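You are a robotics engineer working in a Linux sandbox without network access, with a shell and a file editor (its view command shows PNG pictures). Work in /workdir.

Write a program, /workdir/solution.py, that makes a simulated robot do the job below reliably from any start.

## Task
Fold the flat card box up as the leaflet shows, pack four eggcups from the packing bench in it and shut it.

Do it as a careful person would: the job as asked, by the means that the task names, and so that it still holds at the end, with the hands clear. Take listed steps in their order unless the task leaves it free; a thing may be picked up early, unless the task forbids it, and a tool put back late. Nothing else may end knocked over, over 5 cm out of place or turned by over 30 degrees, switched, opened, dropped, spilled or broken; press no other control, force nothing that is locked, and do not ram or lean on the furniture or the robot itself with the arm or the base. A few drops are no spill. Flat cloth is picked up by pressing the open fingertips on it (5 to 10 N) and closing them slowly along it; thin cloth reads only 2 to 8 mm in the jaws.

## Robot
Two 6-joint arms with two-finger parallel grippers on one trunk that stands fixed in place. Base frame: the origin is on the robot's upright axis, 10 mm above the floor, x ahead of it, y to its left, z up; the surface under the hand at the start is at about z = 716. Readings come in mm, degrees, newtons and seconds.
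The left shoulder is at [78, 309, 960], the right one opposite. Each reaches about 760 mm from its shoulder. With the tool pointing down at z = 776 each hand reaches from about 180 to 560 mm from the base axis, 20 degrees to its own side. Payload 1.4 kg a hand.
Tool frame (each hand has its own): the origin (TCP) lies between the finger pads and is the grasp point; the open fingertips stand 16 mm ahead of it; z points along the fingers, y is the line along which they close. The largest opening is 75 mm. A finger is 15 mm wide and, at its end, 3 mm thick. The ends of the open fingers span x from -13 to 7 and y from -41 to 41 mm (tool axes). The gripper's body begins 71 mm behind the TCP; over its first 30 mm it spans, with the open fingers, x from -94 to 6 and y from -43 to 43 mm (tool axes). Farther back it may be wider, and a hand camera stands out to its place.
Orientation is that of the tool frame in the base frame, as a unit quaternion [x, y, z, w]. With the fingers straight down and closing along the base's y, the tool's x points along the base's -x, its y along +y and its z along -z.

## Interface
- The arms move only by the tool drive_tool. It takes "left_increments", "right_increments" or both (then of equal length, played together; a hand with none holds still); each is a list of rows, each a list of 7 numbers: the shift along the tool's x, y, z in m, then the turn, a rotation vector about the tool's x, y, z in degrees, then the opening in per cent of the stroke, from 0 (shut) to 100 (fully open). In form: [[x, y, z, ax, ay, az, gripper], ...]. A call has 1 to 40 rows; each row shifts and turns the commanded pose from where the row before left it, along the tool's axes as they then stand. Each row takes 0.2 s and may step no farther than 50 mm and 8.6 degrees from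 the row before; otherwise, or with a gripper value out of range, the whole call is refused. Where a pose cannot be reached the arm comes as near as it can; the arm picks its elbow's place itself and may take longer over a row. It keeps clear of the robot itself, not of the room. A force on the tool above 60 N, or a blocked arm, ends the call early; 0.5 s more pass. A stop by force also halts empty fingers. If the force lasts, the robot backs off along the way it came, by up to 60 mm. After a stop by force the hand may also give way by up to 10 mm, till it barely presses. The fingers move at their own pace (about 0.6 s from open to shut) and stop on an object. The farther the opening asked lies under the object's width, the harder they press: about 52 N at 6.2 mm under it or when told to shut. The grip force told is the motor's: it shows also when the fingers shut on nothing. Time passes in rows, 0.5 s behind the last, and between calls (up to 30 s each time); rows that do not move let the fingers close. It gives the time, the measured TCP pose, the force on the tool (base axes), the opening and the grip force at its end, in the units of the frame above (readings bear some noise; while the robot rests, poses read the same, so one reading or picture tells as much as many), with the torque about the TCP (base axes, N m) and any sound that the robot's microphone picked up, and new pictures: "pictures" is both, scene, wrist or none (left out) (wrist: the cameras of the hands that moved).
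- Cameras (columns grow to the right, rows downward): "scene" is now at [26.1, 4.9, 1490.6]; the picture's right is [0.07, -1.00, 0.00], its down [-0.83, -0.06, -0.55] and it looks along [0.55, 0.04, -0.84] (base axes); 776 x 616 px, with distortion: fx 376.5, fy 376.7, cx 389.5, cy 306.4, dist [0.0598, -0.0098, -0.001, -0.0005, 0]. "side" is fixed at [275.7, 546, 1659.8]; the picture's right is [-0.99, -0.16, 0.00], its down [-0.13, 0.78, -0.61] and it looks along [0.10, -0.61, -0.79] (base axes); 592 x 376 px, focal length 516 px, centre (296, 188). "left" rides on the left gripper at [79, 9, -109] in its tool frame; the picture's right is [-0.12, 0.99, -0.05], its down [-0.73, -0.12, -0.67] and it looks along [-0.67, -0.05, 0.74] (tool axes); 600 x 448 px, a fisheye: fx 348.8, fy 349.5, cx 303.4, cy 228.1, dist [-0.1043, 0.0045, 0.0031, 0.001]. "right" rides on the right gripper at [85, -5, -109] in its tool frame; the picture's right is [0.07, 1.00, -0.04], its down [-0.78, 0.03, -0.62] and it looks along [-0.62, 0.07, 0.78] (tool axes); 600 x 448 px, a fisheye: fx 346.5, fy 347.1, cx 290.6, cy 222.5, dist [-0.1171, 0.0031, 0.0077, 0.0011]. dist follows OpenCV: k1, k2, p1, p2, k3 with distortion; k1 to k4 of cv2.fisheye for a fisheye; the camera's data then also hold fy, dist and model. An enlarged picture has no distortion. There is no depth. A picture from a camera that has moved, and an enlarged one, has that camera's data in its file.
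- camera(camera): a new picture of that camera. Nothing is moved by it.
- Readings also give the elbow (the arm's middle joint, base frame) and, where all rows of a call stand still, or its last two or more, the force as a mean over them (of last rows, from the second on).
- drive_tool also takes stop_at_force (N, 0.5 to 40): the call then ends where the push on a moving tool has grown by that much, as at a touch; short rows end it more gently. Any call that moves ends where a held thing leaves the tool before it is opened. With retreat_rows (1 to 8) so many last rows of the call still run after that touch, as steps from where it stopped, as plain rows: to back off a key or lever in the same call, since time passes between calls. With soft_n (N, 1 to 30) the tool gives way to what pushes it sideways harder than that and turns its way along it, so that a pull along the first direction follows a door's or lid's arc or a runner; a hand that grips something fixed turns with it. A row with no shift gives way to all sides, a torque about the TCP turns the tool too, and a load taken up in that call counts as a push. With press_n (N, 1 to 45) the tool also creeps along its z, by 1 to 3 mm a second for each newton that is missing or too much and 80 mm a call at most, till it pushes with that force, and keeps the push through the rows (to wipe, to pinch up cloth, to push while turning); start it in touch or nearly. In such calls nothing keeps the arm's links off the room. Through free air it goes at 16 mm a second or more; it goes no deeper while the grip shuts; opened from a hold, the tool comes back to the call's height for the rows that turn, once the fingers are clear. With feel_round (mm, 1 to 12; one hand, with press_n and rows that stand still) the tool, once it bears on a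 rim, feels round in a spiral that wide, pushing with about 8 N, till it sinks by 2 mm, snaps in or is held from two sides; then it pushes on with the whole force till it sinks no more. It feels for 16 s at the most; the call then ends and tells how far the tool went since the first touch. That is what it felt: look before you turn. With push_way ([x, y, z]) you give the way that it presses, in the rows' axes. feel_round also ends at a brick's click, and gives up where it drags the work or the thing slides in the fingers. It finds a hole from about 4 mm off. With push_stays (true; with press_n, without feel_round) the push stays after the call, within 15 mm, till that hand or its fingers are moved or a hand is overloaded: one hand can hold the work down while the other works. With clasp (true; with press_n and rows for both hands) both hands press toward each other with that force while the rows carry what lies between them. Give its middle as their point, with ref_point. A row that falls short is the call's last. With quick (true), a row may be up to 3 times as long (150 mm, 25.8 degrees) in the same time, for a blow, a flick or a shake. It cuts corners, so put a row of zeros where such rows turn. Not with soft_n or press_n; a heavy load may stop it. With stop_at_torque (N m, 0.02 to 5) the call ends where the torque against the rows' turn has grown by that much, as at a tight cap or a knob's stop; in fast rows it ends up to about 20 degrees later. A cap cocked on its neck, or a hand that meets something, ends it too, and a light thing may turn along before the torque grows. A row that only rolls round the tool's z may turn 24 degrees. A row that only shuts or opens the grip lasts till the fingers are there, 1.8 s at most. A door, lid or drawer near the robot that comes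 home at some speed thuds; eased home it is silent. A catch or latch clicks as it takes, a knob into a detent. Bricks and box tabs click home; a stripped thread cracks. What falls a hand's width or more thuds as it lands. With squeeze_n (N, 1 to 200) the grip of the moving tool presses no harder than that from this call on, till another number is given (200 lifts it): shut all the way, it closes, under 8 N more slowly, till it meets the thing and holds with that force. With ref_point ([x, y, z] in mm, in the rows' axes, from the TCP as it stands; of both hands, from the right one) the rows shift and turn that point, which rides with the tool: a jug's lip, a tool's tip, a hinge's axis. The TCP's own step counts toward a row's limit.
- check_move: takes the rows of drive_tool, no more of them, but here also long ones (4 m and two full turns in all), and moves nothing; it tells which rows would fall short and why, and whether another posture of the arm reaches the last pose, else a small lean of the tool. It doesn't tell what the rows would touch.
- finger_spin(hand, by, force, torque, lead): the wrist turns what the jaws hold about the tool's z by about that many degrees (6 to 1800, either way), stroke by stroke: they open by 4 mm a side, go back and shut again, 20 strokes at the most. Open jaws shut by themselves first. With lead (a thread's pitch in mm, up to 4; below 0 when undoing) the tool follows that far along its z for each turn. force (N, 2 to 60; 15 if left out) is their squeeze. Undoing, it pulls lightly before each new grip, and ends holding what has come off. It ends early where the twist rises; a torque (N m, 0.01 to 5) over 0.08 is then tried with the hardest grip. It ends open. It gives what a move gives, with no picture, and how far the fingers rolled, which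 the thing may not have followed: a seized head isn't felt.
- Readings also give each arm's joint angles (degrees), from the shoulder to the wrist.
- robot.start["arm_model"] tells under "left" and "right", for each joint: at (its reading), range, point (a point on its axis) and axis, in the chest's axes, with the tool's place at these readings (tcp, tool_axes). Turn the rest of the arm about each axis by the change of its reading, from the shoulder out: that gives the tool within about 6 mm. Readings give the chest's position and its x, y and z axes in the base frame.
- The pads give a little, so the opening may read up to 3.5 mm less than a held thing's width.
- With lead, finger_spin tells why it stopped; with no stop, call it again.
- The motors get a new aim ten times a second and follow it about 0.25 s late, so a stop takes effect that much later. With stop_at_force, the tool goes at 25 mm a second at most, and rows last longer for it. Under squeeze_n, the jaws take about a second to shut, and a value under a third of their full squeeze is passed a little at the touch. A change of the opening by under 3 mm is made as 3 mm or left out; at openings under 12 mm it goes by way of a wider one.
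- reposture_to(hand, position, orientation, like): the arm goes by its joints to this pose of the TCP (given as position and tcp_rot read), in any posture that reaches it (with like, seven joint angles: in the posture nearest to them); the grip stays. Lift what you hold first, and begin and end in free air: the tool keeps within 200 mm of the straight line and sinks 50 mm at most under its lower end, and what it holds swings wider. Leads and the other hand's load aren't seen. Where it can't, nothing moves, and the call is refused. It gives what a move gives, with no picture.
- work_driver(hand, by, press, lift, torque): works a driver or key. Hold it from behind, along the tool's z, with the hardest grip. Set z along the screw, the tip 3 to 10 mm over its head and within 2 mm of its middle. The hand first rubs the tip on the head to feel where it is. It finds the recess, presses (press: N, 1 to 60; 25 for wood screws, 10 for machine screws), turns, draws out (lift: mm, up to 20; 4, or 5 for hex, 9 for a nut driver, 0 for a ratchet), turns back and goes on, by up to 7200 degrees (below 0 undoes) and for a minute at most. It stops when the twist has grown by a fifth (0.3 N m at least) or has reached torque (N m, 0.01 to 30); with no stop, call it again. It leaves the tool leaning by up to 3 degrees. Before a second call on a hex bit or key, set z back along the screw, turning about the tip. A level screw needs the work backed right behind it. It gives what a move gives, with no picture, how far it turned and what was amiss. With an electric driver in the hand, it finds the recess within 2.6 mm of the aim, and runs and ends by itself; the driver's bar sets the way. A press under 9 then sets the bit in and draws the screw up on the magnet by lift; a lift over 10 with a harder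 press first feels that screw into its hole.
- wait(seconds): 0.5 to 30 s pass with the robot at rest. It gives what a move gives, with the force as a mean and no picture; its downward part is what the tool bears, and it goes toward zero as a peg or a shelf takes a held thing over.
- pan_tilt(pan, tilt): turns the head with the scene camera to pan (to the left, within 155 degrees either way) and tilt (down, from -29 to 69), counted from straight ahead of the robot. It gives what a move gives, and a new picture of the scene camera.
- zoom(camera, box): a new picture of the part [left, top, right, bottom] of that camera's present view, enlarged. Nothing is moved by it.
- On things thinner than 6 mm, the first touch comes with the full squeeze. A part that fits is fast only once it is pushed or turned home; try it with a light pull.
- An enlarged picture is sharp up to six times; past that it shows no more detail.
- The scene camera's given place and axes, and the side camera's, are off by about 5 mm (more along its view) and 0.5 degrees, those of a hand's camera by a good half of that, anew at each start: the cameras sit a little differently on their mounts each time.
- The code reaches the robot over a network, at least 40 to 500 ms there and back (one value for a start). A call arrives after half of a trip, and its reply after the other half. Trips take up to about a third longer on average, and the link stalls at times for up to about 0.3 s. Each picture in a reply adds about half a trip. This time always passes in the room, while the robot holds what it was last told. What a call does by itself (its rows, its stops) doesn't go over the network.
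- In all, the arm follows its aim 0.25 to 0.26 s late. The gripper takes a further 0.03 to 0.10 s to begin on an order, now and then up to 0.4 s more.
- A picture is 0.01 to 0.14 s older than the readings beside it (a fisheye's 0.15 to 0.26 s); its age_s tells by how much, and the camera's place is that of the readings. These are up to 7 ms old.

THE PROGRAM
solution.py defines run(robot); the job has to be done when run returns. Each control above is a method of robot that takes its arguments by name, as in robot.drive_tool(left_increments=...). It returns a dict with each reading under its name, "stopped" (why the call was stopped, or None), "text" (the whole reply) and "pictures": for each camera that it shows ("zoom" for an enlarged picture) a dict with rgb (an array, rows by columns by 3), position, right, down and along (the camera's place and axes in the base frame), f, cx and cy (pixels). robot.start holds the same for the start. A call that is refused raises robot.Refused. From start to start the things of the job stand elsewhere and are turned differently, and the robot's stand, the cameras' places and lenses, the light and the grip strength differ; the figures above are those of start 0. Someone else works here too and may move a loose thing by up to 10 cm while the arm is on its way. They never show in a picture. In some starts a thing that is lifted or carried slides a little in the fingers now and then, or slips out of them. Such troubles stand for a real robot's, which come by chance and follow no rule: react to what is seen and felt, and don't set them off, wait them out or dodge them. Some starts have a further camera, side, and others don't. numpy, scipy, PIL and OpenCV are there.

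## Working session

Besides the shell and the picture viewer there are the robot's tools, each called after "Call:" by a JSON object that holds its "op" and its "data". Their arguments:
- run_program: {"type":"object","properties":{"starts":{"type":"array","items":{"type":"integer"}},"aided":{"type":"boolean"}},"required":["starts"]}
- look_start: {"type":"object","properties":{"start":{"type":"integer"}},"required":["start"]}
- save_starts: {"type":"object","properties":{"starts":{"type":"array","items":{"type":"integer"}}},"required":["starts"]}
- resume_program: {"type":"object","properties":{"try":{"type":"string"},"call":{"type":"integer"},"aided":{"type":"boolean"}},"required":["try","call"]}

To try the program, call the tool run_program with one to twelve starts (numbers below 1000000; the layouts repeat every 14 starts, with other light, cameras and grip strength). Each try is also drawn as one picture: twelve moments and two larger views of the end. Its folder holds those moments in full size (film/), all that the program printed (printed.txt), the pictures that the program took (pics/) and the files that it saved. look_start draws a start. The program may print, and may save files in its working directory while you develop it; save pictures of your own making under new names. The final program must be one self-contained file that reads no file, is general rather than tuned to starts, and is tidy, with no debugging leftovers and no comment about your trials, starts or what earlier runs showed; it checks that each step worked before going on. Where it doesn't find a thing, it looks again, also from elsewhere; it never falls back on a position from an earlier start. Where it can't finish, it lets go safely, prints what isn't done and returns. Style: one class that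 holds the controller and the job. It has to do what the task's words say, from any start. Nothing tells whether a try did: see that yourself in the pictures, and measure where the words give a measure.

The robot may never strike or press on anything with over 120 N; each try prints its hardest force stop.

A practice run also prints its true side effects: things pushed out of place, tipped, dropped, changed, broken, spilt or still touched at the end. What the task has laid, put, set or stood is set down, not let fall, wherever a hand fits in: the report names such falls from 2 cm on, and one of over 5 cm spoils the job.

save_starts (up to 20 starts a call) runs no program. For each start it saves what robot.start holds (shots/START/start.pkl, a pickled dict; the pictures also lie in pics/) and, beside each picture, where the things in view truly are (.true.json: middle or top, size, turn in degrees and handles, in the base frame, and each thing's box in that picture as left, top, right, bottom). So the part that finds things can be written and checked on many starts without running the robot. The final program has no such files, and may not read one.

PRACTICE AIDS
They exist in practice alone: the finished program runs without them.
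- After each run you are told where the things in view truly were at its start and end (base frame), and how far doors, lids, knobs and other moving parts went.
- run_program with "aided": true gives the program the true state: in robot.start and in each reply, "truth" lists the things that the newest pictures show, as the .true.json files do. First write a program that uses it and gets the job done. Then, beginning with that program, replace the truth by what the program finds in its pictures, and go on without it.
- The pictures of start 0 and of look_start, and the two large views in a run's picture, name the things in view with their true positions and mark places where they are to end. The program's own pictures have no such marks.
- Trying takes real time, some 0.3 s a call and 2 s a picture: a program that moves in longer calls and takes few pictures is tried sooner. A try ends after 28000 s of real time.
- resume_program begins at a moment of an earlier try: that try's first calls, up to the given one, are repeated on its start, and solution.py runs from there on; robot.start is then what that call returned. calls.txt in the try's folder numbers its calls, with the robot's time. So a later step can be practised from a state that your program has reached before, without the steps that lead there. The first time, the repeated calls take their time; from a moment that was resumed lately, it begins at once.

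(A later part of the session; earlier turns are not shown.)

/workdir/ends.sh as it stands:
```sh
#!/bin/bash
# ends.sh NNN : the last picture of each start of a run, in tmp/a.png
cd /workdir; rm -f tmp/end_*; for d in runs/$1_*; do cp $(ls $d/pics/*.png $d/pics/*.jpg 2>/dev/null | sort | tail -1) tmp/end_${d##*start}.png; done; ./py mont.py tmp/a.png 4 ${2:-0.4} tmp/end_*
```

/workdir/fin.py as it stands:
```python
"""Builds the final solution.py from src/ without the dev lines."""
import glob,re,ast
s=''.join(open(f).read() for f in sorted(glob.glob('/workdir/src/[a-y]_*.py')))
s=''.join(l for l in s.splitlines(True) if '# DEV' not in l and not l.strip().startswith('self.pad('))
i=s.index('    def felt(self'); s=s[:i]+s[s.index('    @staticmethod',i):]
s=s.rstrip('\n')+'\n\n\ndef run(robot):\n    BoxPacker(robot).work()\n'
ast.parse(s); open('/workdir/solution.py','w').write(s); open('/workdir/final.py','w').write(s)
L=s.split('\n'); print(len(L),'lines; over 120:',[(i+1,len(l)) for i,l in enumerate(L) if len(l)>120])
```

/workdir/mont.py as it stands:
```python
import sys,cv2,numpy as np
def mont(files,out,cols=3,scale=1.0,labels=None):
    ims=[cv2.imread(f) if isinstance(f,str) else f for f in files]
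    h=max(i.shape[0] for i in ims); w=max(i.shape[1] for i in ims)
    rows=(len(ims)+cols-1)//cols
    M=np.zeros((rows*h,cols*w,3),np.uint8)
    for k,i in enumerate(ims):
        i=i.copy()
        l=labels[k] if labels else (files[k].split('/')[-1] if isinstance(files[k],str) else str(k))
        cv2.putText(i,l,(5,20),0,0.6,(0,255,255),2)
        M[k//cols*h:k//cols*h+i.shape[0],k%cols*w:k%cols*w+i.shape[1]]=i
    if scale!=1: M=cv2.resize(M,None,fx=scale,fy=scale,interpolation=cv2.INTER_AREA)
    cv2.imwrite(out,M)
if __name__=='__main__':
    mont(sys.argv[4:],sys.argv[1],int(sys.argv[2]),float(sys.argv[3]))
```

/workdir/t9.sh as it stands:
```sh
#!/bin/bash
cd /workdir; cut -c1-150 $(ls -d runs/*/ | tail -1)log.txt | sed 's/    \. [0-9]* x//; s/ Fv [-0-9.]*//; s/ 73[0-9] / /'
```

Call:
{"op": "run_program", "data": {"starts": [214,217,218,219,220,221,222,223,224,225,226,227], "aided": true}}

```text
start 214: the program ran to its end; ended at 1820 s after 675 calls; force stops 0; side effects: none; picture: runs/113_start214/film.png
truly, at the start (base frame, mm): flat card box middle [351.0, -161.0, 718.0], turned 171.0 degrees; eggcup middle [532.0, 34.0, 735.0], turned -174.0 degrees; flat card box inside top [351.0, -163.0, 720.0], turned 171.0 degrees; eggcup middle [316.0, 134.0, 735.0], turned 69.0 degrees; eggcup middle [448.0, 103.0, 735.0], turned 138.0 degrees; eggcup middle [262.0, 31.0, 735.0], turned -32.0 degrees; flat card box back wall middle [334.0, -272.0, 718.0], turned to -0.0 degrees (shut 90.0, open 0.0); flat card box left side middle [457.0, -178.0, 718.0], turned to -0.0 degrees (shut 90.0, open 0.0); flat card box right side middle [245.0, -144.0, 718.0], turned to -0.0 degrees (shut 90.0, open 0.0); flat card box front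 wall middle [369.0, -50.0, 718.0], turned to -0.0 degrees (shut 90.0, open 0.0); flat card box left back ear middle [440.0, -288.0, 718.0], turned to 0.0 degrees (shut 90.0, open 0.0); flat card box right back ear middle [228.0, -255.0, 718.0], turned to 0.0 degrees (shut 90.0, open 0.0); flat card box wall top middle [373.0, -22.0, 718.0], turned to -0.0 degrees (shut 90.0, open 0.0); flat card box left front ear middle [474.0, -66.0, 718.0], turned to -0.0 degrees (shut 90.0, open 0.0); flat card box right front ear middle [263.0, -33.0, 718.0], turned to -0.0 degrees (shut 90.0, open 0.0); flat card box inner wall middle [377.0, 7.0, 718.0], turned to -0.0 degrees (shut 90.0, open 0.0)
truly, at the end (base frame, mm): flat card box middle [389.0, -3.0, 718.0], turned -180.0 degrees; eggcup middle [427.0, 29.0, 738.0], turned -143.0 degrees; flat card box inside top [389.0, -5.0, 720.0], turned -180.0 degrees; eggcup middle [355.0, -42.0, 738.0], turned 99.0 degrees; eggcup middle [356.0, 27.0, 738.0], turned 15.0 degrees; paperweight middle [307.0, 731.0, 763.0], turned -19.0 degrees; folded green t-shirt middle [267.0, 758.0, 746.0]; folded green t-shirt middle [271.0, 751.0, 726.0]; saucer middle [519.0, 743.0, 729.0], turned -32.0 degrees
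truly, parts that move: flat card box back wall turns from 90 (shut) to 0 (open) degrees: -0 at the start, -1.4 to 90.5 on the way, 87.7 at the end; flat card box left side turns from 90 (shut) to 0 (open) degrees: -0 at the start, -0 to 151.5 on the way, 89.1 at the end; flat card box right side turns from 90 (shut) to 0 (open) degrees: -0 at the start, -0 to 158.2 on the way, 89.9 at the end; flat card box front wall turns from 90 (shut) to 0 (open) degrees: -0 at the start, -0.1 to 90.6 on the way, 89.5 at the end; flat card box left back ear turns from 90 (shut) to 0 (open) degrees: 0 at the start, -45.9 to 144.6 on the way, 89.5 at the end; flat card box right back ear turns from 90 (shut) to 0 (open) degrees: 0 at the start, -69.7 to 147 on the way, 89.5 at the end; flat card box wall top turns from 90 (shut) to 0 (open) degrees: -0 at the start, -0 to 87.7 on the way, 86.2 at the end; flat card box left front ear turns from 90 (shut) to 0 (open) degrees: -0 at the start, -45.9 to 146.7 on the way, 89.6 at the end

start 217: the program ran to its end; ended at 1905 s after 669 calls; force stops 0; side effects: none; picture: runs/113_start217/film.png
truly, at the start (base frame, mm): flat card box middle [410.0, -264.0, 732.0], turned -178.0 degrees; eggcup middle [476.0, -15.0, 748.0], turned 152.0 degrees; flat card box inside top [410.0, -265.0, 733.0], turned -178.0 degrees; eggcup middle [283.0, -34.0, 748.0], turned 6.0 degrees; eggcup middle [377.0, 135.0, 748.0], turned 31.0 degrees; eggcup middle [589.0, 118.0, 748.0], turned -136.0 degrees; flat card box right front ear middle [299.0, -156.0, 732.0], turned to -0.0 degrees (shut 90.0, open 0.0); flat card box right side middle [303.0, -268.0, 732.0], turned to -0.0 degrees (shut 90.0, open 0.0);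 flat card box front wall middle [405.0, -151.0, 732.0], turned to -0.0 degrees (shut 90.0, open 0.0); flat card box wall top middle [404.0, -122.0, 732.0], turned to -0.0 degrees (shut 90.0, open 0.0); flat card box inner wall middle [403.0, -94.0, 732.0], turned to -0.0 degrees (shut 90.0, open 0.0); flat card box right back ear middle [308.0, -380.0, 732.0], turned to 0.0 degrees (shut 90.0, open 0.0); flat card box left front ear middle [512.0, -147.0, 732.0], turned to -0.0 degrees (shut 90.0, open 0.0); flat card box back wall middle [415.0, -376.0, 732.0], turned to -0.0 degrees (shut 90.0, open 0.0); flat card box left side middle [517.0, -259.0, 732.0], turned to -0.0 degrees (shut 90.0, open 0.0); flat card box left back ear middle [522.0, -371.0, 732.0], turned to 0.0 degrees (shut 90.0, open 0.0)
truly, at the end (base frame, mm): flat card box middle [385.0, -6.0, 732.0], turned -179.0 degrees; eggcup middle [426.0, -44.0, 751.0], turned -161.0 degrees; flat card box inside top [385.0, -8.0, 733.0], turned -179.0 degrees; eggcup middle [422.0, 25.0, 751.0], turned 47.0 degrees; eggcup middle [353.0, 23.0, 751.0], turned 82.0 degrees; eggcup middle [351.0, -45.0, 751.0], turned -120.0 degrees; paperweight middle [295.0, 743.0, 777.0], turned 3.0 degrees; folded green t-shirt middle [248.0, 757.0, 759.0]; folded green t-shirt middle [254.0, 752.0, 740.0]; saucer middle [523.0, 752.0, 743.0], turned 12.0 degrees
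truly, parts that move: flat card box right front ear turns from 90 (shut) to 0 (open) degrees: -0 at the start, -71.1 to 147.2 on the way, 89.6 at the end; flat card box right side turns from 90 (shut) to 0 (open) degrees: -0 at the start, -0 to 158.6 on the way, 89.9 at the end; flat card box front wall turns from 90 (shut) to 0 (open) degrees: -0 at the start, -0.1 to 90.6 on the way, 89.4 at the end; flat card box wall top turns from 90 (shut) to 0 (open) degrees: -0 at the start, -0 to 88.2 on the way, 86.6 at the end; flat card box inner wall turns from 90 (shut) to 0 (open) degrees: -0 at the start, -0.1 to 132.5 on the way, 92.6 at the end; flat card box right back ear turns from 90 (shut) to 0 (open) degrees: 0 at the start, -71.1 to 146.4 on the way, 89.5 at the end; flat card box left front ear turns from 90 (shut) to 0 (open) degrees: -0 at the start, -53.4 to 148.1 on the way, 89.6 at the end; flat card box back wall turns from 90 (shut) to 0 (open) degrees: -0 at the start, -1.6 to 90.5 on the way, 87.7 at the end

start 218: the program ran to its end; ended at 1607 s after 625 calls; force stops 0; side effects: none; picture: runs/113_start218/film.png
truly, at the start (base frame, mm): flat card box middle [409.0, -245.0, 728.0], turned 153.0 degrees; eggcup middle [378.0, 153.0, 743.0], turned 60.0 degrees; flat card box inside top [409.0, -247.0, 729.0], turned 153.0 degrees; eggcup middle [514.0, 126.0, 743.0], turned -157.0 degrees; eggcup middle [514.0, 28.0, 743.0], turned 123.0 degrees; eggcup middle [370.0, -7.0, 743.0], turned -33.0 degrees; flat card box right side middle [314.0, -197.0, 728.0], turned to -0.0 degrees (shut 90.0, open 0.0); flat card box right back ear middle [264.0, -297.0, 728.0], turned to 0.0 degrees (shut 90.0, open 0.0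); flat card box back wall middle [359.0, -346.0, 728.0], turned to -0.0 degrees (shut 90.0, open 0.0); flat card box right front ear middle [364.0, -97.0, 728.0], turned to -0.0 degrees (shut 90.0, open 0.0); flat card box front wall middle [460.0, -145.0, 728.0], turned to -0.0 degrees (shut 90.0, open 0.0); flat card box right lid wing middle [223.0, -400.0, 728.0], turned to 0.0 degrees (shut 90.0, open 0.0); flat card box wall top middle [473.0, -119.0, 728.0], turned to -0.0 degrees (shut 90.0, open 0.0); flat card box left side middle [505.0, -293.0, 728.0], turned to -0.0 degrees (shut 90.0, open 0.0); flat card box lid middle [311.0, -441.0, 728.0], turned to 0.0 degrees (shut 90.0, open 0.0); flat card box left back ear middle [455.0, -393.0, 728.0], turned to 0.0 degrees (shut 90.0, open 0.0)
truly, at the end (base frame, mm): flat card box middle [392.0, -10.0, 728.0], turned 179.0 degrees; eggcup middle [356.0, -48.0, 746.0], turned -141.0 degrees; flat card box inside top [392.0, -11.0, 729.0], turned 179.0 degrees; eggcup middle [431.0, 21.0, 746.0], turned 156.0 degrees; eggcup middle [431.0, -49.0, 746.0], turned 103.0 degrees; eggcup middle [359.0, 22.0, 746.0], turned 43.0 degrees; folded green t-shirt middle [347.0, 727.0, 756.0]; paperweight middle [395.0, 716.0, 772.0], turned 2.0 degrees; folded green t-shirt middle [354.0, 722.0, 736.0]
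truly, parts that move: flat card box right side turns from 90 (shut) to 0 (open) degrees: -0 at the start, -0 to 159.3 on the way, 89.8 at the end; flat card box right back ear turns from 90 (shut) to 0 (open) degrees: 0 at the start, -73.3 to 146.6 on the way, 89.5 at the end; flat card box back wall turns from 90 (shut) to 0 (open) degrees: -0 at the start, -1 to 90.5 on the way, 88 at the end; flat card box right front ear turns from 90 (shut) to 0 (open) degrees: -0 at the start, -73.4 to 147.3 on the way, 89.6 at the end; flat card box front wall turns from 90 (shut) to 0 (open) degrees: -0 at the start, -0.1 to 90.6 on the way, 89.5 at the end; flat card box right lid wing turns from 90 (shut) to 0 (open) degrees: 0 at the start, 0 to 172 on the way, 94.5 at the end; flat card box wall top turns from 90 (shut) to 0 (open) degrees: -0 at the start, -0 to 82.2 on the way, 80.9 at the end; flat card box left side turns from 90 (shut) to 0 (open) degrees: -0 at the start, -0 to 148.6 on the way, 88.9 at the end

start 219: the program ran to its end; ended at 1708 s after 683 calls; force stops 0; side effects: none; picture: runs/113_start219/film.png
truly, at the start (base frame, mm): flat card box middle [366.0, -256.0, 732.0], turned -177.0 degrees; eggcup middle [470.0, 59.0, 748.0], turned 102.0 degrees; flat card box inside top [366.0, -257.0, 734.0], turned -177.0 degrees; eggcup middle [374.0, 110.0, 748.0], turned 97.0 degrees; eggcup middle [466.0, 178.0, 748.0], turned 179.0 degrees; eggcup middle [345.0, 48.0, 748.0], turned -1.0 degrees; flat card box right front ear middle [254.0, -149.0, 732.0], turned to -0.0 degrees (shut 90.0, open 0.0); flat card box front wall middle [361.0, -144.0, 732.0], turned to -0.0 degrees (shut 90.0, open 0.0); flat card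 box wall top middle [359.0, -115.0, 732.0], turned to -0.0 degrees (shut 90.0, open 0.0); flat card box inner wall middle [358.0, -86.0, 732.0], turned to -0.0 degrees (shut 90.0, open 0.0); flat card box right side middle [259.0, -261.0, 732.0], turned to -0.0 degrees (shut 90.0, open 0.0); flat card box left front ear middle [468.0, -138.0, 732.0], turned to -0.0 degrees (shut 90.0, open 0.0); flat card box left side middle [473.0, -250.0, 732.0], turned to -0.0 degrees (shut 90.0, open 0.0); flat card box right back ear middle [265.0, -373.0, 732.0], turned to 0.0 degrees (shut 90.0, open 0.0); flat card box back wall middle [372.0, -368.0, 732.0], turned to -0.0 degrees (shut 90.0, open 0.0); paperweight middle [348.0, 741.0, 777.0], turned -1.0 degrees
truly, at the end (base frame, mm): flat card box middle [400.0, -6.0, 732.0], turned 178.0 degrees; eggcup middle [441.0, 24.0, 751.0], turned 148.0 degrees; flat card box inside top [400.0, -7.0, 734.0], turned 178.0 degrees; eggcup middle [441.0, -45.0, 751.0], turned -165.0 degrees; eggcup middle [367.0, -44.0, 751.0], turned 127.0 degrees; eggcup middle [369.0, 24.0, 751.0], turned 31.0 degrees; paperweight middle [348.0, 741.0, 777.0], turned -1.0 degrees; folded green t-shirt middle [301.0, 755.0, 760.0]; folded green t-shirt middle [307.0, 750.0, 740.0]
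truly, parts that move: flat card box right front ear turns from 90 (shut) to 0 (open) degrees: -0 at the start, -73.3 to 146.9 on the way, 89.6 at the end; flat card box front wall turns from 90 (shut) to 0 (open) degrees: -0 at the start, -0.1 to 90.6 on the way, 89.5 at the end; flat card box wall top turns from 90 (shut) to 0 (open) degrees: -0 at the start, -0.5 to 85.7 on the way, 84.5 at the end; flat card box inner wall turns from 90 (shut) to 0 (open) degrees: -0 at the start, -0 to 125.2 on the way, 94.7 at the end; flat card box right side turns from 90 (shut) to 0 (open) degrees: -0 at the start, -0 to 159.2 on the way, 89.7 at the end; flat card box left front ear turns from 90 (shut) to 0 (open) degrees: -0 at the start, -25.6 to 145.4 on the way, 89.6 at the end; flat card box left side turns from 90 (shut) to 0 (open) degrees: -0 at the start, -0 to 145.4 on the way, 88.9 at the end; flat card box right back ear turns from 90 (shut) to 0 (open) degrees: 0 at the start, -73.2 to 144.4 on the way, 89.5 at the end

start 220: the program ran to its end; ended at 1555 s after 607 calls; force stops 0; side effects: none; picture: runs/113_start220/film.png
truly, at the start (base frame, mm): flat card box middle [518.0, -193.0, 729.0], turned 147.0 degrees; eggcup middle [341.0, 7.0, 745.0], turned -51.0 degrees; flat card box inside top [517.0, -194.0, 730.0], turned 147.0 degrees; eggcup middle [386.0, 183.0, 745.0], turned 73.0 degrees; eggcup middle [398.0, 111.0, 745.0], turned -124.0 degrees; eggcup middle [501.0, 56.0, 745.0], turned 161.0 degrees; flat card box right back ear middle [368.0, -230.0, 729.0], turned to 0.0 degrees (shut 90.0, open 0.0); flat card box right side middle [428.0, -135.0, 729.0], turned to -0.0 degrees (shut 90.0, open 0.0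); flat card box right lid wing middle [317.0, -329.0, 729.0], turned to 0.0 degrees (shut 90.0, open 0.0); flat card box back wall middle [458.0, -288.0, 729.0], turned to -0.0 degrees (shut 90.0, open 0.0); flat card box lid middle [400.0, -378.0, 729.0], turned to 0.0 degrees (shut 90.0, open 0.0); flat card box right front ear middle [488.0, -40.0, 729.0], turned to -0.0 degrees (shut 90.0, open 0.0); flat card box left back ear middle [548.0, -345.0, 729.0], turned to 0.0 degrees (shut 90.0, open 0.0); flat card box lid flap middle [345.0, -464.0, 729.0], turned to 0.0 degrees (shut 90.0, open 0.0); flat card box left lid wing middle [480.0, -433.0, 729.0], turned to 0.0 degrees (shut 90.0, open 0.0); flat card box front wall middle [578.0, -98.0, 729.0], turned to -0.0 degrees (shut 90.0, open 0.0)
truly, at the end (base frame, mm): flat card box middle [390.0, 14.0, 729.0], turned 180.0 degrees; eggcup middle [436.0, 48.0, 748.0], turned -166.0 degrees; flat card box inside top [390.0, 12.0, 730.0], turned 180.0 degrees; eggcup middle [435.0, -23.0, 748.0], turned -92.0 degrees; eggcup middle [363.0, -15.0, 748.0], turned 88.0 degrees; eggcup middle [358.0, 50.0, 748.0], turned 25.0 degrees; folded green t-shirt middle [274.0, 749.0, 757.0]; paperweight middle [323.0, 753.0, 774.0], turned 21.0 degrees; folded green t-shirt middle [282.0, 746.0, 737.0]
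truly, parts that move: flat card box right back ear turns from 90 (shut) to 0 (open) degrees: 0 at the start, -70.2 to 147.4 on the way, 89.6 at the end; flat card box right side turns from 90 (shut) to 0 (open) degrees: -0 at the start, -0 to 158.3 on the way, 89.5 at the end; flat card box right lid wing turns from 90 (shut) to 0 (open) degrees: 0 at the start, 0 to 172 on the way, 93.9 at the end; flat card box back wall turns from 90 (shut) to 0 (open) degrees: -0 at the start, -0.8 to 90.5 on the way, 89.3 at the end; flat card box lid turns from 90 (shut) to 0 (open) degrees: 0 at the start, -2.6 to 93.1 on the way, 93.1 at the end; flat card box right front ear turns from 90 (shut) to 0 (open) degrees: -0 at the start, -70.2 to 144.4 on the way, 89.6 at the end; flat card box left back ear turns from 90 (shut) to 0 (open) degrees: 0 at the start, -27.8 to 145.5 on the way, 89.6 at the end; flat card box lid flap turns from 90 (shut) to 0 (open) degrees: 0 at the start, 0 to 110.8 on the way, 87 at the end

start 221: the program ran to its end; ended at 1601 s after 622 calls; force stops 0; side effects: none; picture: runs/113_start221/film.png
truly, at the start (base frame, mm): flat card box middle [537.0, -54.0, 730.0], turned 161.0 degrees; eggcup middle [539.0, 188.0, 746.0], turned 175.0 degrees; flat card box inside top [536.0, -56.0, 731.0], turned 161.0 degrees; eggcup middle [382.0, 289.0, 746.0], turned 95.0 degrees; eggcup middle [337.0, 107.0, 746.0], turned 27.0 degrees; eggcup middle [458.0, 208.0, 746.0], turned 155.0 degrees; flat card box right back ear middle [400.0, -126.0, 730.0], turned to 0.0 degrees (shut 90.0, open 0.0); flat card box right front ear middle [472.0, 87.0, 730.0], turned to -0.0 degrees (shut 90.0, open 0.0); flat card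 box right side middle [435.0, -20.0, 730.0], turned to -0.0 degrees (shut 90.0, open 0.0); flat card box right lid wing middle [374.0, -234.0, 730.0], turned to 0.0 degrees (shut 90.0, open 0.0); flat card box back wall middle [501.0, -161.0, 730.0], turned to -0.0 degrees (shut 90.0, open 0.0); flat card box inner wall middle [591.0, 106.0, 730.0], turned to -0.0 degrees (shut 90.0, open 0.0); flat card box wall top middle [582.0, 79.0, 730.0], turned to -0.0 degrees (shut 90.0, open 0.0); flat card box front wall middle [573.0, 52.0, 730.0], turned to -0.0 degrees (shut 90.0, open 0.0); flat card box lid middle [466.0, -262.0, 730.0], turned to 0.0 degrees (shut 90.0, open 0.0); flat card box lid flap middle [433.0, -359.0, 730.0], turned to 0.0 degrees (shut 90.0, open 0.0)
truly, at the end (base frame, mm): flat card box middle [407.0, 0.0, 730.0], turned 178.0 degrees; eggcup middle [444.0, -36.0, 749.0], turned -168.0 degrees; flat card box inside top [407.0, -2.0, 731.0], turned 178.0 degrees; eggcup middle [447.0, 31.0, 749.0], turned -174.0 degrees; eggcup middle [373.0, 33.0, 749.0], turned 57.0 degrees; folded green t-shirt middle [386.0, 804.0, 758.0]; folded green t-shirt middle [395.0, 803.0, 738.0]; paperweight middle [431.0, 823.0, 774.0], turned 39.0 degrees
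truly, parts that move: flat card box right back ear turns from 90 (shut) to 0 (open) degrees: 0 at the start, -68.6 to 147.5 on the way, 89.6 at the end; flat card box right front ear turns from 90 (shut) to 0 (open) degrees: -0 at the start, -68.6 to 146.4 on the way, 89.6 at the end; flat card box right side turns from 90 (shut) to 0 (open) degrees: -0 at the start, -0 to 157.9 on the way, 89.7 at the end; flat card box right lid wing turns from 90 (shut) to 0 (open) degrees: 0 at the start, 0 to 172 on the way, 93.9 at the end; flat card box back wall turns from 90 (shut) to 0 (open) degrees: -0 at the start, -0.7 to 90.5 on the way, 87.7 at the end; flat card box inner wall turns from 90 (shut) to 0 (open) degrees: -0 at the start, -0.2 to 125 on the way, 94.5 at the end; flat card box wall top turns from 90 (shut) to 0 (open) degrees: -0 at the start, -0.4 to 86 on the way, 84.6 at the end; flat card box front wall turns from 90 (shut) to 0 (open) degrees: -0 at the start, -0.1 to 90.6 on the way, 89.5 at the end

start 222: the program ran to its end; ended at 1688 s after 614 calls; force stops 0; side effects: none; picture: runs/113_start222/film.png
truly, at the start (base frame, mm): flat card box middle [460.0, -295.0, 736.0], turned 179.0 degrees; eggcup middle [596.0, 43.0, 752.0], turned -97.0 degrees; flat card box inside top [460.0, -297.0, 738.0], turned 179.0 degrees; eggcup middle [533.0, -37.0, 752.0], turned 137.0 degrees; eggcup middle [334.0, -1.0, 752.0], turned 20.0 degrees; eggcup middle [378.0, 80.0, 752.0], turned 26.0 degrees; flat card box right front ear middle [354.0, -182.0, 736.0], turned to -0.0 degrees (shut 90.0, open 0.0); flat card box right side middle [353.0, -294.0, 736.0], turned to -0.0 degrees (shut 90.0, open 0.0); flat card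 box front wall middle [461.0, -183.0, 736.0], turned to -0.0 degrees (shut 90.0, open 0.0); flat card box wall top middle [462.0, -154.0, 736.0], turned to -0.0 degrees (shut 90.0, open 0.0); flat card box inner wall middle [462.0, -126.0, 736.0], turned to -0.0 degrees (shut 90.0, open 0.0); flat card box right back ear middle [352.0, -406.0, 736.0], turned to 0.0 degrees (shut 90.0, open 0.0); flat card box left front ear middle [568.0, -184.0, 736.0], turned to -0.0 degrees (shut 90.0, open 0.0); flat card box back wall middle [459.0, -408.0, 736.0], turned to -0.0 degrees (shut 90.0, open 0.0); flat card box left side middle [568.0, -296.0, 736.0], turned to -0.0 degrees (shut 90.0, open 0.0); flat card box left back ear middle [566.0, -408.0, 736.0], turned to 0.0 degrees (shut 90.0, open 0.0)
truly, at the end (base frame, mm): flat card box middle [401.0, 0.0, 736.0], turned 178.0 degrees; eggcup middle [438.0, -37.0, 755.0], turned -69.0 degrees; flat card box inside top [401.0, -2.0, 738.0], turned 178.0 degrees; eggcup middle [437.0, 26.0, 755.0], turned 167.0 degrees; eggcup middle [370.0, 30.0, 755.0], turned 52.0 degrees; eggcup middle [365.0, -38.0, 755.0], turned 54.0 degrees; paperweight middle [364.0, 765.0, 781.0], turned -41.0 degrees; folded green t-shirt middle [337.0, 805.0, 764.0]; folded green t-shirt middle [339.0, 797.0, 744.0]
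truly, parts that move: flat card box right front ear turns from 90 (shut) to 0 (open) degrees: -0 at the start, -71.3 to 146.3 on the way, 89.6 at the end; flat card box right side turns from 90 (shut) to 0 (open) degrees: -0 at the start, -0 to 158.6 on the way, 89.7 at the end; flat card box front wall turns from 90 (shut) to 0 (open) degrees: -0 at the start, -0.1 to 90.6 on the way, 89.4 at the end; flat card box wall top turns from 90 (shut) to 0 (open) degrees: -0 at the start, -0 to 89.4 on the way, 87.9 at the end; flat card box inner wall turns from 90 (shut) to 0 (open) degrees: -0 at the start, -0 to 125.3 on the way, 91.3 at the end; flat card box right back ear turns from 90 (shut) to 0 (open) degrees: 0 at the start, -71.2 to 148.4 on the way, 89.5 at the end; flat card box left front ear turns from 90 (shut) to 0 (open) degrees: -0 at the start, -72.3 to 151.5 on the way, 89.6 at the end; flat card box back wall turns from 90 (shut) to 0 (open) degrees: -0 at the start, -1.2 to 90.5 on the way, 87.9 at the end

start 223: the program ran to its end; ended at 1664 s after 625 calls; force stops 0; side effects: none; picture: runs/113_start223/film.png
truly, at the start (base frame, mm): flat card box middle [487.0, -184.0, 732.0], turned -170.0 degrees; eggcup middle [511.0, 118.0, 747.0], turned 149.0 degrees; flat card box inside top [487.0, -186.0, 733.0], turned -170.0 degrees; eggcup middle [407.0, 168.0, 747.0], turned 98.0 degrees; eggcup middle [422.0, 57.0, 747.0], turned 38.0 degrees; eggcup middle [669.0, 99.0, 747.0], turned -159.0 degrees; flat card box right side middle [381.0, -203.0, 732.0], turned to 0.0 degrees (shut 90.0, open 0.0); flat card box right front ear middle [362.0, -92.0, 732.0], turned to -0.0 degrees (shut 90.0, open 0.0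); flat card box front wall middle [467.0, -73.0, 732.0], turned to -0.0 degrees (shut 90.0, open 0.0); flat card box wall top middle [462.0, -45.0, 732.0], turned to -0.0 degrees (shut 90.0, open 0.0); flat card box right back ear middle [401.0, -313.0, 732.0], turned to 0.0 degrees (shut 90.0, open 0.0); flat card box inner wall middle [457.0, -17.0, 732.0], turned to -0.0 degrees (shut 90.0, open 0.0); flat card box back wall middle [507.0, -294.0, 732.0], turned to -0.0 degrees (shut 90.0, open 0.0); flat card box left side middle [592.0, -165.0, 732.0], turned to -0.0 degrees (shut 90.0, open 0.0); flat card box left front ear middle [572.0, -54.0, 732.0], turned to -0.0 degrees (shut 90.0, open 0.0); flat card box right lid wing middle [431.0, -420.0, 732.0], turned to 0.0 degrees (shut 90.0, open 0.0)
truly, at the end (base frame, mm): flat card box middle [437.0, -15.0, 732.0], turned -179.0 degrees; eggcup middle [477.0, 17.0, 750.0], turned 166.0 degrees; flat card box inside top [437.0, -17.0, 733.0], turned -179.0 degrees; eggcup middle [406.0, 15.0, 750.0], turned 112.0 degrees; eggcup middle [408.0, -55.0, 750.0], turned -159.0 degrees; paperweight middle [418.0, 745.0, 776.0], turned -36.0 degrees; folded green t-shirt middle [389.0, 785.0, 760.0]; folded green t-shirt middle [391.0, 776.0, 740.0]
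truly, parts that move: flat card box right side turns from 90 (shut) to 0 (open) degrees: 0 at the start, 0 to 146.8 on the way, 89.5 at the end; flat card box right front ear turns from 90 (shut) to 0 (open) degrees: -0 at the start, -27.9 to 147.2 on the way, 89.6 at the end; flat card box front wall turns from 90 (shut) to 0 (open) degrees: -0 at the start, -0.1 to 90.6 on the way, 89.4 at the end; flat card box wall top turns from 90 (shut) to 0 (open) degrees: -0 at the start, -0 to 88.4 on the way, 86.9 at the end; flat card box right back ear turns from 90 (shut) to 0 (open) degrees: 0 at the start, -27.9 to 145.4 on the way, 89.5 at the end; flat card box inner wall turns from 90 (shut) to 0 (open) degrees: -0 at the start, -0 to 126.9 on the way, 92.3 at the end; flat card box back wall turns from 90 (shut) to 0 (open) degrees: -0 at the start, -1.4 to 90.5 on the way, 89 at the end; flat card box left side turns from 90 (shut) to 0 (open) degrees: -0 at the start, -0 to 147.7 on the way, 89 at the end

start 224: the program ran to its end; ended at 1624 s after 628 calls; force stops 0; side effects: none; picture: runs/113_start224/film.png
truly, at the start (base frame, mm): flat card box middle [380.0, -240.0, 717.0], turned 163.0 degrees; eggcup middle [298.0, 67.0, 732.0], turned -6.0 degrees; flat card box inside top [379.0, -241.0, 718.0], turned 163.0 degrees; eggcup middle [331.0, 156.0, 732.0], turned 34.0 degrees; eggcup middle [510.0, 174.0, 732.0], turned -155.0 degrees; eggcup middle [404.0, 65.0, 732.0], turned 135.0 degrees; flat card box right side middle [277.0, -208.0, 717.0], turned to -0.0 degrees (shut 90.0, open 0.0); flat card box front wall middle [412.0, -132.0, 717.0], turned to -0.0 degrees (shut 90.0, open 0.0); flat card box right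 front ear middle [310.0, -101.0, 717.0], turned to -0.0 degrees (shut 90.0, open 0.0); flat card box wall top middle [421.0, -105.0, 717.0], turned to -0.0 degrees (shut 90.0, open 0.0); flat card box right back ear middle [245.0, -315.0, 717.0], turned to 0.0 degrees (shut 90.0, open 0.0); flat card box back wall middle [347.0, -347.0, 717.0], turned to -0.0 degrees (shut 90.0, open 0.0); flat card box left side middle [482.0, -271.0, 717.0], turned to -0.0 degrees (shut 90.0, open 0.0); flat card box inner wall middle [429.0, -77.0, 717.0], turned to -0.0 degrees (shut 90.0, open 0.0); flat card box left front ear middle [515.0, -163.0, 717.0], turned to -0.0 degrees (shut 90.0, open 0.0); flat card box left back ear middle [449.0, -378.0, 717.0], turned to 0.0 degrees (shut 90.0, open 0.0)
truly, at the end (base frame, mm): flat card box middle [396.0, 5.0, 717.0], turned 179.0 degrees; eggcup middle [362.0, -31.0, 735.0], turned -138.0 degrees; flat card box inside top [396.0, 3.0, 718.0], turned 179.0 degrees; eggcup middle [432.0, 34.0, 735.0], turned 165.0 degrees; eggcup middle [434.0, -33.0, 735.0], turned 64.0 degrees; eggcup middle [364.0, 37.0, 735.0], turned 39.0 degrees; paperweight middle [386.0, 797.0, 761.0], turned -19.0 degrees; folded green t-shirt middle [346.0, 827.0, 745.0]; folded green t-shirt middle [351.0, 820.0, 725.0]; saucer middle [561.0, 712.0, 728.0], turned 27.0 degrees
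truly, parts that move: flat card box right side turns from 90 (shut) to 0 (open) degrees: -0 at the start, -0 to 158.6 on the way, 89.7 at the end; flat card box front wall turns from 90 (shut) to 0 (open) degrees: -0 at the start, -0.1 to 90.6 on the way, 89.5 at the end; flat card box right front ear turns from 90 (shut) to 0 (open) degrees: -0 at the start, -71.1 to 147 on the way, 89.6 at the end; flat card box wall top turns from 90 (shut) to 0 (open) degrees: -0 at the start, -0 to 87.4 on the way, 85.8 at the end; flat card box right back ear turns from 90 (shut) to 0 (open) degrees: 0 at the start, -71 to 144.9 on the way, 89.5 at the end; flat card box back wall turns from 90 (shut) to 0 (open) degrees: -0 at the start, -0.4 to 90.5 on the way, 87.7 at the end; flat card box left side turns from 90 (shut) to 0 (open) degrees: -0 at the start, -0 to 150.1 on the way, 89.5 at the end; flat card box inner wall turns from 90 (shut) to 0 (open) degrees: -0 at the start, -0 to 131.1 on the way, 93.4 at the end

start 225: the program ran to its end; ended at 1653 s after 625 calls; force stops 0; side effects: none; picture: runs/113_start225/film.png
truly, at the start (base frame, mm): flat card box middle [502.0, -292.0, 727.0], turned 178.0 degrees; eggcup middle [479.0, 212.0, 742.0], turned 57.0 degrees; flat card box inside top [502.0, -293.0, 729.0], turned 178.0 degrees; eggcup middle [606.0, 88.0, 742.0], turned -120.0 degrees; eggcup middle [367.0, 42.0, 742.0], turned 15.0 degrees; eggcup middle [595.0, -27.0, 742.0], turned 171.0 degrees; flat card box right front ear middle [399.0, -175.0, 727.0], turned to -0.0 degrees (shut 90.0, open 0.0); flat card box right side middle [395.0, -288.0, 727.0], turned to -0.0 degrees (shut 90.0, open 0.0); flat card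 box front wall middle [506.0, -179.0, 727.0], turned to -0.0 degrees (shut 90.0, open 0.0); flat card box wall top middle [507.0, -151.0, 727.0], turned to -0.0 degrees (shut 90.0, open 0.0); flat card box inner wall middle [508.0, -122.0, 727.0], turned to -0.0 degrees (shut 90.0, open 0.0); flat card box right back ear middle [391.0, -399.0, 727.0], turned to 0.0 degrees (shut 90.0, open 0.0); flat card box back wall middle [498.0, -404.0, 727.0], turned to -0.0 degrees (shut 90.0, open 0.0); flat card box left front ear middle [613.0, -183.0, 727.0], turned to -0.0 degrees (shut 90.0, open 0.0); flat card box left side middle [609.0, -296.0, 727.0], turned to -0.0 degrees (shut 90.0, open 0.0); flat card box right lid wing middle [397.0, -511.0, 727.0], turned to 0.0 degrees (shut 90.0, open 0.0)
truly, at the end (base frame, mm): flat card box middle [409.0, -8.0, 727.0], turned -180.0 degrees; eggcup middle [447.0, -46.0, 745.0], turned -159.0 degrees; eggcup middle [379.0, 22.0, 745.0], turned 62.0 degrees; eggcup middle [447.0, 24.0, 745.0], turned -104.0 degrees; folded green t-shirt middle [283.0, 816.0, 755.0]; paperweight middle [333.0, 810.0, 772.0], turned 12.0 degrees; folded green t-shirt middle [291.0, 812.0, 735.0]
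truly, parts that move: flat card box right front ear turns from 90 (shut) to 0 (open) degrees: -0 at the start, -70.1 to 152.8 on the way, 89.6 at the end; flat card box right side turns from 90 (shut) to 0 (open) degrees: -0 at the start, -0 to 158.3 on the way, 89.7 at the end; flat card box front wall turns from 90 (shut) to 0 (open) degrees: -0 at the start, -0.1 to 90.6 on the way, 89.5 at the end; flat card box wall top turns from 90 (shut) to 0 (open) degrees: -0 at the start, -0.3 to 86.4 on the way, 84.9 at the end; flat card box inner wall turns from 90 (shut) to 0 (open) degrees: -0 at the start, -0 to 128.2 on the way, 94.3 at the end; flat card box right back ear turns from 90 (shut) to 0 (open) degrees: 0 at the start, -70 to 146 on the way, 89.5 at the end; flat card box back wall turns from 90 (shut) to 0 (open) degrees: -0 at the start, -1.6 to 90.5 on the way, 87.7 at the end; flat card box left front ear turns from 90 (shut) to 0 (open) degrees: -0 at the start, -60.8 to 145.9 on the way, 89.6 at the end

start 226: the program ran to its end; ended at 1822 s after 641 calls; force stops 0; side effects: none; picture: runs/113_start226/film.png
truly, at the start (base frame, mm): flat card box middle [516.0, -275.0, 723.0], turned -163.0 degrees; eggcup middle [452.0, 43.0, 738.0], turned 128.0 degrees; flat card box inside top [516.0, -276.0, 724.0], turned -163.0 degrees; eggcup middle [344.0, 107.0, 738.0], turned 99.0 degrees; eggcup middle [565.0, 139.0, 738.0], turned -137.0 degrees; eggcup middle [380.0, -12.0, 738.0], turned -2.0 degrees; flat card box right front ear middle [380.0, -199.0, 723.0], turned to -0.0 degrees (shut 90.0, open 0.0); flat card box inner wall middle [465.0, -113.0, 723.0], turned to -0.0 degrees (shut 90.0, open 0.0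); flat card box wall top middle [474.0, -140.0, 723.0], turned to -0.0 degrees (shut 90.0, open 0.0); flat card box right side middle [413.0, -307.0, 723.0], turned to -0.0 degrees (shut 90.0, open 0.0); flat card box front wall middle [482.0, -168.0, 723.0], turned to -0.0 degrees (shut 90.0, open 0.0); flat card box right back ear middle [447.0, -413.0, 723.0], turned to 0.0 degrees (shut 90.0, open 0.0); flat card box left front ear middle [584.0, -135.0, 723.0], turned to -0.0 degrees (shut 90.0, open 0.0); flat card box left side middle [618.0, -243.0, 723.0], turned to -0.0 degrees (shut 90.0, open 0.0); flat card box back wall middle [549.0, -382.0, 723.0], turned to -0.0 degrees (shut 90.0, open 0.0)
truly, at the end (base frame, mm): flat card box middle [390.0, 3.0, 723.0], turned 179.0 degrees; eggcup middle [357.0, -35.0, 741.0], turned -120.0 degrees; flat card box inside top [390.0, 1.0, 724.0], turned 179.0 degrees; eggcup middle [428.0, 32.0, 741.0], turned 159.0 degrees; eggcup middle [425.0, -37.0, 741.0], turned 28.0 degrees; eggcup middle [356.0, 34.0, 741.0], turned 130.0 degrees; paperweight middle [301.0, 673.0, 767.0], turned -51.0 degrees; folded green t-shirt middle [284.0, 720.0, 751.0]; folded green t-shirt middle [284.0, 711.0, 731.0]
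truly, parts that move: flat card box right front ear turns from 90 (shut) to 0 (open) degrees: -0 at the start, -43.5 to 147.6 on the way, 89.6 at the end; flat card box inner wall turns from 90 (shut) to 0 (open) degrees: -0 at the start, -0 to 127.6 on the way, 94 at the end; flat card box wall top turns from 90 (shut) to 0 (open) degrees: -0 at the start, -0 to 86.8 on the way, 85.2 at the end; flat card box right side turns from 90 (shut) to 0 (open) degrees: -0 at the start, -0 to 150.8 on the way, 89.7 at the end; flat card box front wall turns from 90 (shut) to 0 (open) degrees: -0 at the start, -0.1 to 90.6 on the way, 89.5 at the end; flat card box right back ear turns from 90 (shut) to 0 (open) degrees: 0 at the start, -43.4 to 145.7 on the way, 89.5 at the end; flat card box left front ear turns from 90 (shut) to 0 (open) degrees: -0 at the start, -38.2 to 147.1 on the way, 89.6 at the end; flat card box left side turns from 90 (shut) to 0 (open) degrees: -0 at the start, -0 to 150 on the way, 89.2 at the end

start 227: the program ran to its end; ended at 1576 s after 594 calls; force stops 0; side effects: none; picture: runs/113_start227/film.png
truly, at the start (base frame, mm): flat card box middle [494.0, -183.0, 720.0], turned -155.0 degrees; eggcup middle [444.0, 238.0, 736.0], turned 50.0 degrees; flat card box inside top [494.0, -184.0, 722.0], turned -155.0 degrees; eggcup middle [379.0, 94.0, 736.0], turned 10.0 degrees; eggcup middle [639.0, 196.0, 736.0], turned -111.0 degrees; eggcup middle [530.0, 103.0, 736.0], turned -171.0 degrees; flat card box right front ear middle [349.0, -126.0, 720.0], turned to -0.0 degrees (shut 90.0, open 0.0); flat card box wall top middle [434.0, -55.0, 720.0], turned to -0.0 degrees (shut 90.0, open 0.0); flat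 card box inner wall middle [422.0, -29.0, 720.0], turned to -0.0 degrees (shut 90.0, open 0.0); flat card box front wall middle [446.0, -81.0, 720.0], turned to -0.0 degrees (shut 90.0, open 0.0); flat card box right side middle [397.0, -228.0, 720.0], turned to -0.0 degrees (shut 90.0, open 0.0); flat card box left front ear middle [543.0, -36.0, 720.0], turned to -0.0 degrees (shut 90.0, open 0.0); flat card box right back ear middle [444.0, -329.0, 720.0], turned to 0.0 degrees (shut 90.0, open 0.0); flat card box left side middle [591.0, -137.0, 720.0], turned to -0.0 degrees (shut 90.0, open 0.0); flat card box back wall middle [541.0, -285.0, 720.0], turned to -0.0 degrees (shut 90.0, open 0.0); flat card box left back ear middle [638.0, -239.0, 720.0], turned to 0.0 degrees (shut 90.0, open 0.0)
truly, at the end (base frame, mm): flat card box middle [396.0, -12.0, 720.0], turned 176.0 degrees; eggcup middle [437.0, 15.0, 739.0], turned -156.0 degrees; flat card box inside top [395.0, -14.0, 722.0], turned 176.0 degrees; eggcup middle [360.0, -49.0, 739.0], turned 65.0 degrees; eggcup middle [432.0, -51.0, 739.0], turned 40.0 degrees; eggcup middle [364.0, 19.0, 739.0], turned -96.0 degrees; paperweight middle [292.0, 732.0, 764.0], turned -45.0 degrees; folded green t-shirt middle [268.0, 775.0, 748.0]; folded green t-shirt middle [269.0, 766.0, 728.0]
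truly, parts that move: flat card box right front ear turns from 90 (shut) to 0 (open) degrees: -0 at the start, -69.1 to 149.4 on the way, 89.6 at the end; flat card box wall top turns from 90 (shut) to 0 (open) degrees: -0 at the start, -0 to 83.8 on the way, 82.5 at the end; flat card box inner wall turns from 90 (shut) to 0 (open) degrees: -0 at the start, -0 to 127 on the way, 96.6 at the end; flat card box front wall turns from 90 (shut) to 0 (open) degrees: -0 at the start, -0.1 to 90.6 on the way, 89.5 at the end; flat card box right side turns from 90 (shut) to 0 (open) degrees: -0 at the start, -0 to 158 on the way, 89.6 at the end; flat card box left front ear turns from 90 (shut) to 0 (open) degrees: -0 at the start, -29.7 to 143.9 on the way, 89.6 at the end; flat card box right back ear turns from 90 (shut) to 0 (open) degrees: 0 at the start, -69 to 148.5 on the way, 89.5 at the end; flat card box left side turns from 90 (shut) to 0 (open) degrees: -0 at the start, -0 to 147.2 on the way, 89 at the end
```

```bash
cd /workdir; rm -rf tmp/src_113; cp -r src tmp/src_113; python3 fin.py; python3 lint.py | head -3; for d in runs/113_*; do echo "## ${d##*start} $(grep 'checkpoint' $d/log.txt | tail -1 | grep -oE 'checkpoint [a-z_]*| back=[0-9.?]*| lid=[0-9.?]*| flap=[0-9.?]*' | tr -d '\n')"; grep -E 'PRINT|GAVE|Error|thud|False|LOST|seek|fallen' $d/log.txt | cut -c1-125 | head -6; done; ./ends.sh 113
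```

```text
1684 lines; over 120: []
unused globals {'run'}
unused members {'__init__'}
undefined members set()
## 214 checkpoint shut back=87.7? lid=94.6? flap=85.1?
PRINT While trying to raise the front wall and roll the inner wall into its slots: the tabs have not clicked into their slots
467 LOOK s0/319 [402. -13.  -2.] err [44.  5. 46.] LOST
468 LOOK s0/212 [402. -13.  -2.] err [44.  5. 46.] back=2() LOST
507 LOOK s0/312 [395.9  -5.8  -0.5] err [40.9  4.2 29.5] LOST
508 LOOK s0/197 [395.9  -5.8  -0.5] err [40.9  4.2 29.5] back=-0() LOST
## 217 checkpoint shut back=87.7? lid=94.6? flap=85.1?
485 LOOK s0/312 [397.3 -21.8  -2.8] err [45.3  0.2 27.2] LOST
486 LOOK s0/197 [397.3 -21.8  -2.8] err [45.3  0.2 27.2] back=2() LOST
## 218 checkpoint shut back=88.0? lid=94.6? flap=85.2?
558 carry [597. 218.] [429.1  14.6] False
## 219 checkpoint shut back=87.8? lid=94.6? flap=85.1?
616 carry [409. 361.] [446.1  28.8] False
## 220 checkpoint shut back=89.3? lid=93.1? flap=87.0?
## 221 checkpoint shut back=87.7? lid=94.6? flap=85.1?
525 LOOK s0/353 [405.8  -4.2  -2.9] err [-1.2 -2.2 -0.9] LOST
## 222 checkpoint shut back=87.9? lid=94.6? flap=85.1?
517 LOOK s0/347 [406.5 -11.5  -2.4] err [ 7.5 -4.5 -0.4] LOST
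## 223 checkpoint shut back=89.0? lid=93.5? flap=86.5?
## 224 checkpoint shut back=87.7? lid=94.6? flap=85.1?
## 225 checkpoint shut back=87.7? lid=94.6? flap=85.1?
456 carry [598. 208.] [616. 204.] False
528 LOOK s0/337 [418.1 -12.4   0.1] err [ 9.1 -0.4 -0.9] LOST
## 226 checkpoint shut back=87.7? lid=94.6? flap=85.1?
## 227 checkpoint shut back=88.9? lid=93.5? flap=86.4?
497 LOOK s0/348 [391.  -13.9  -3.5] err [-4.   3.1 -0.5] LOST
```

View /workdir/tmp/a.png

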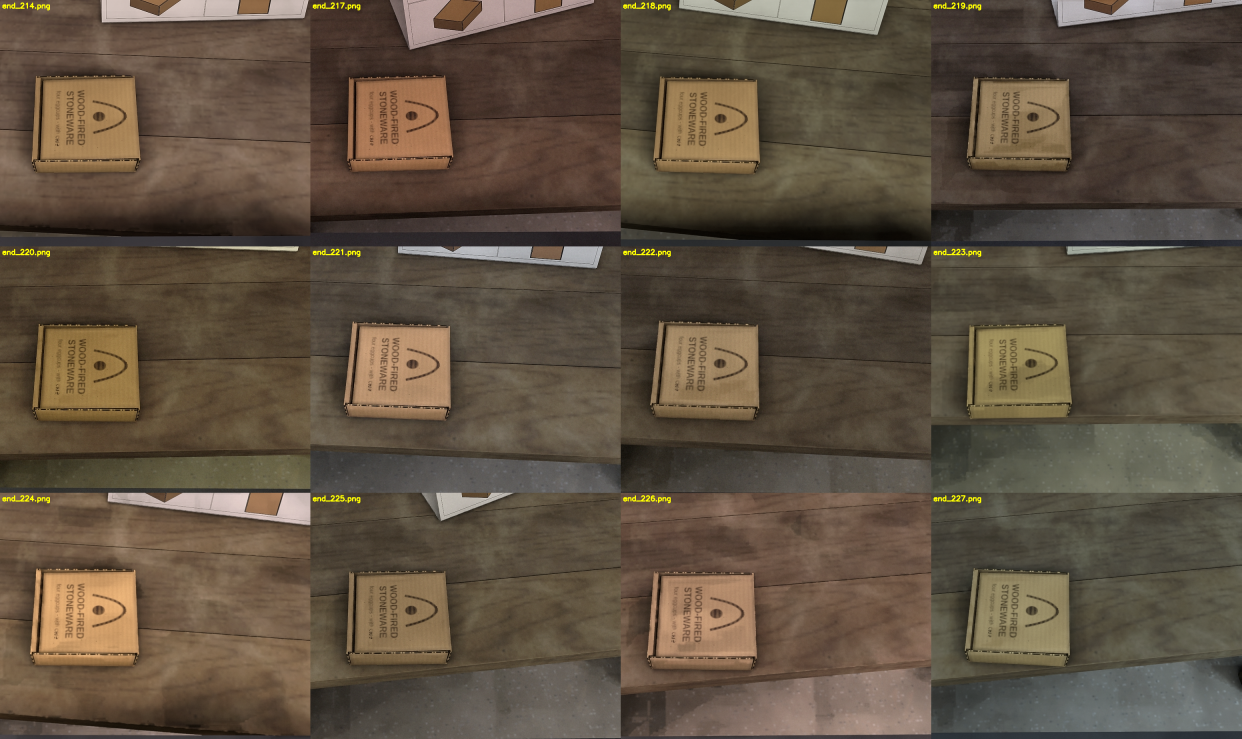

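```bash
cd /workdir; for s in 214 217; do grep -A7 -E '\. [0-9]+ stop' runs/113_start$s/log.txt | sed 's/  */ /g; s/flap=.*//' | cut -c1-135; done; grep -B2 -A1 LOST runs/113_start221/log.txt | cut -c1-120
```

```text
 . 450 stop u -6.2 v 37 z 7.3 Fu -1.4 Fv 0.2 Fz -8.3 g 0.0 31 T[393 -15 719 -3 t0] front=90.6 rim=57.3 inner=121.8 
 . 450 left u -7.0 v -13 z 25.5 Fu -0.1 Fv 0.2 Fz -4.6 g 8.4 27 T[393 -15 719 -3 t0] front=90.6 rim=57.3 inner=121.8 
 . 453 10 u -7.8 v 1 z 58.7 Fu 0.2 Fv -0.2 Fz -7.3 g 0.0 34 T[393 -15 718 -3 t0] front=90.5 rim=59.2 inner=119.7 
 . 454 push 7 u 5.1 v 39 z 21.0 Fu -1.2 Fv -0.4 Fz 0.7 g 0.0 32 T[354 -15 718 -39 t0] front=89.6 rim=70.0 inner=105.8 
 . 454 40 u -20.9 v -6 z 54.0 Fu 0.9 Fv 0.7 Fz -26.9 g 0.0 34 T[354 -15 718 -39 t0] front=89.6 rim=70.0 inner=105.8 
 . 458 push 8 u 8.9 v 38 z 26.9 Fu -1.6 Fv -0.4 Fz 0.6 g 0.0 31 T[346 -13 718 -47 t0] front=89.2 rim=72.7 inner=99.8 
 . 458 40 u -25.3 v -8 z 55.2 Fu 1.1 Fv 0.8 Fz -39.5 g 0.0 34 T[346 -13 718 -47 t0] front=89.2 rim=72.7 inner=99.8 
 . 463 off u -9.3 v -0 z 82.8 Fu 0.1 Fv -0.7 Fz -1.7 g 0.0 35 T[358 -18 718 -48 t0] front=52.2 rim=44.5 inner=74.1 
--
 . 496 stop u -6.0 v 35 z 7.6 Fu -0.4 Fv 0.3 Fz -8.7 g 0.0 36 T[386 -7 719 -1 t0] front=90.5 rim=58.5 inner=120.8 
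 . 496 left u -6.6 v -12 z 26.5 Fu 0.0 Fv -0.1 Fz -5.1 g 8.4 33 T[386 -7 719 -1 t0] front=90.5 rim=58.5 inner=120.8 
 . 499 10 u -7.3 v -1 z 57.2 Fu 0.2 Fv 0.0 Fz -7.8 g 0.0 36 T[386 -7 718 -1 t0] front=89.9 rim=72.3 inner=107.7 
 >> 500 heard: click, click
 . 500 push 7 u 3.6 v 38 z 21.2 Fu -0.0 Fv -0.3 Fz -0.1 g 0.0 36 T[350 -8 718 -31 t0] front=90.5 rim=87.5 inner=93.0 
 . 500 40 u -17.6 v -2 z 52.1 Fu 0.6 Fv 0.6 Fz -27.5 g 0.0 36 T[350 -8 718 -31 t0] front=90.5 rim=87.5 inner=93.0 
 . 502 off u -9.2 v -2 z 84.2 Fu 0.2 Fv -0.3 Fz -1.5 g 0.0 36 T[353 -9 718 -30 t0] front=89.4 rim=86.4 inner=92.8 
== checkpoint fold_front call 502 t 1343.5 T[353 -9 718 -30 t0] front=89.4 rim=86.4 inner=92.8 
 . 474 stop u -3.8 v 33 z 7.9 Fu -1.3 Fv 0.1 Fz -7.1 g 0.0 42 T[384 -22 732 -4 t0] front=90.6 rim=57.8 inner=121.5 
 . 474 left u -5.3 v -13 z 21.8 Fu -0.2 Fv 0.3 Fz -4.1 g 8.4 28 T[384 -22 732 -4 t0] front=90.6 rim=57.8 inner=121.5 
 . 477 10 u -4.8 v 1 z 57.9 Fu -0.0 Fv -0.2 Fz -7.9 g 0.0 39 T[384 -22 732 -4 t0] front=90.5 rim=60.8 inner=118.5 
 >> 478 heard: click, click
 . 478 push 7 u 5.0 v 38 z 18.4 Fu -1.3 Fv -0.4 Fz 1.6 g 0.0 43 T[352 -22 732 -32 t0] front=90.3 rim=88.0 inner=92.5 
 . 478 40 u -13.7 v -2 z 51.1 Fu 0.9 Fv 1.1 Fz -27.3 g 0.0 38 T[352 -22 732 -32 t0] front=90.3 rim=88.0 inner=92.5 
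 . 480 off u -8.1 v 1 z 82.2 Fu 1.0 Fv -0.2 Fz 1.1 g 0.0 38 T[351 -22 732 -30 t0] front=89.4 rim=86.8 inner=92.4 
== checkpoint fold_front call 480 t 1366.5 T[351 -22 732 -30 t0] front=89.4 rim=86.8 inner=92.4 
    . 515 off u 12.0 v 13 z 27.5 Fu -0.1 Fv 0.5 Fz 0.1 g 50.9 0 T[407 -3 742 -2 t8] front=89.5? rim=84.7? inner=94.5 bac
521 LOOK s146/238 r114/212 [405.8  -4.2  -2.9] err [-0.8 -1.1 -0.5] back=-1(8) NW=93(94) 
525 LOOK s0/353 [405.8  -4.2  -2.9] err [-1.2 -2.2 -0.9] LOST
526 LOOK s258/347 [404.2  -3.4  -2.6] err [-2.8 -1.4 -0.6] back=8() 
```

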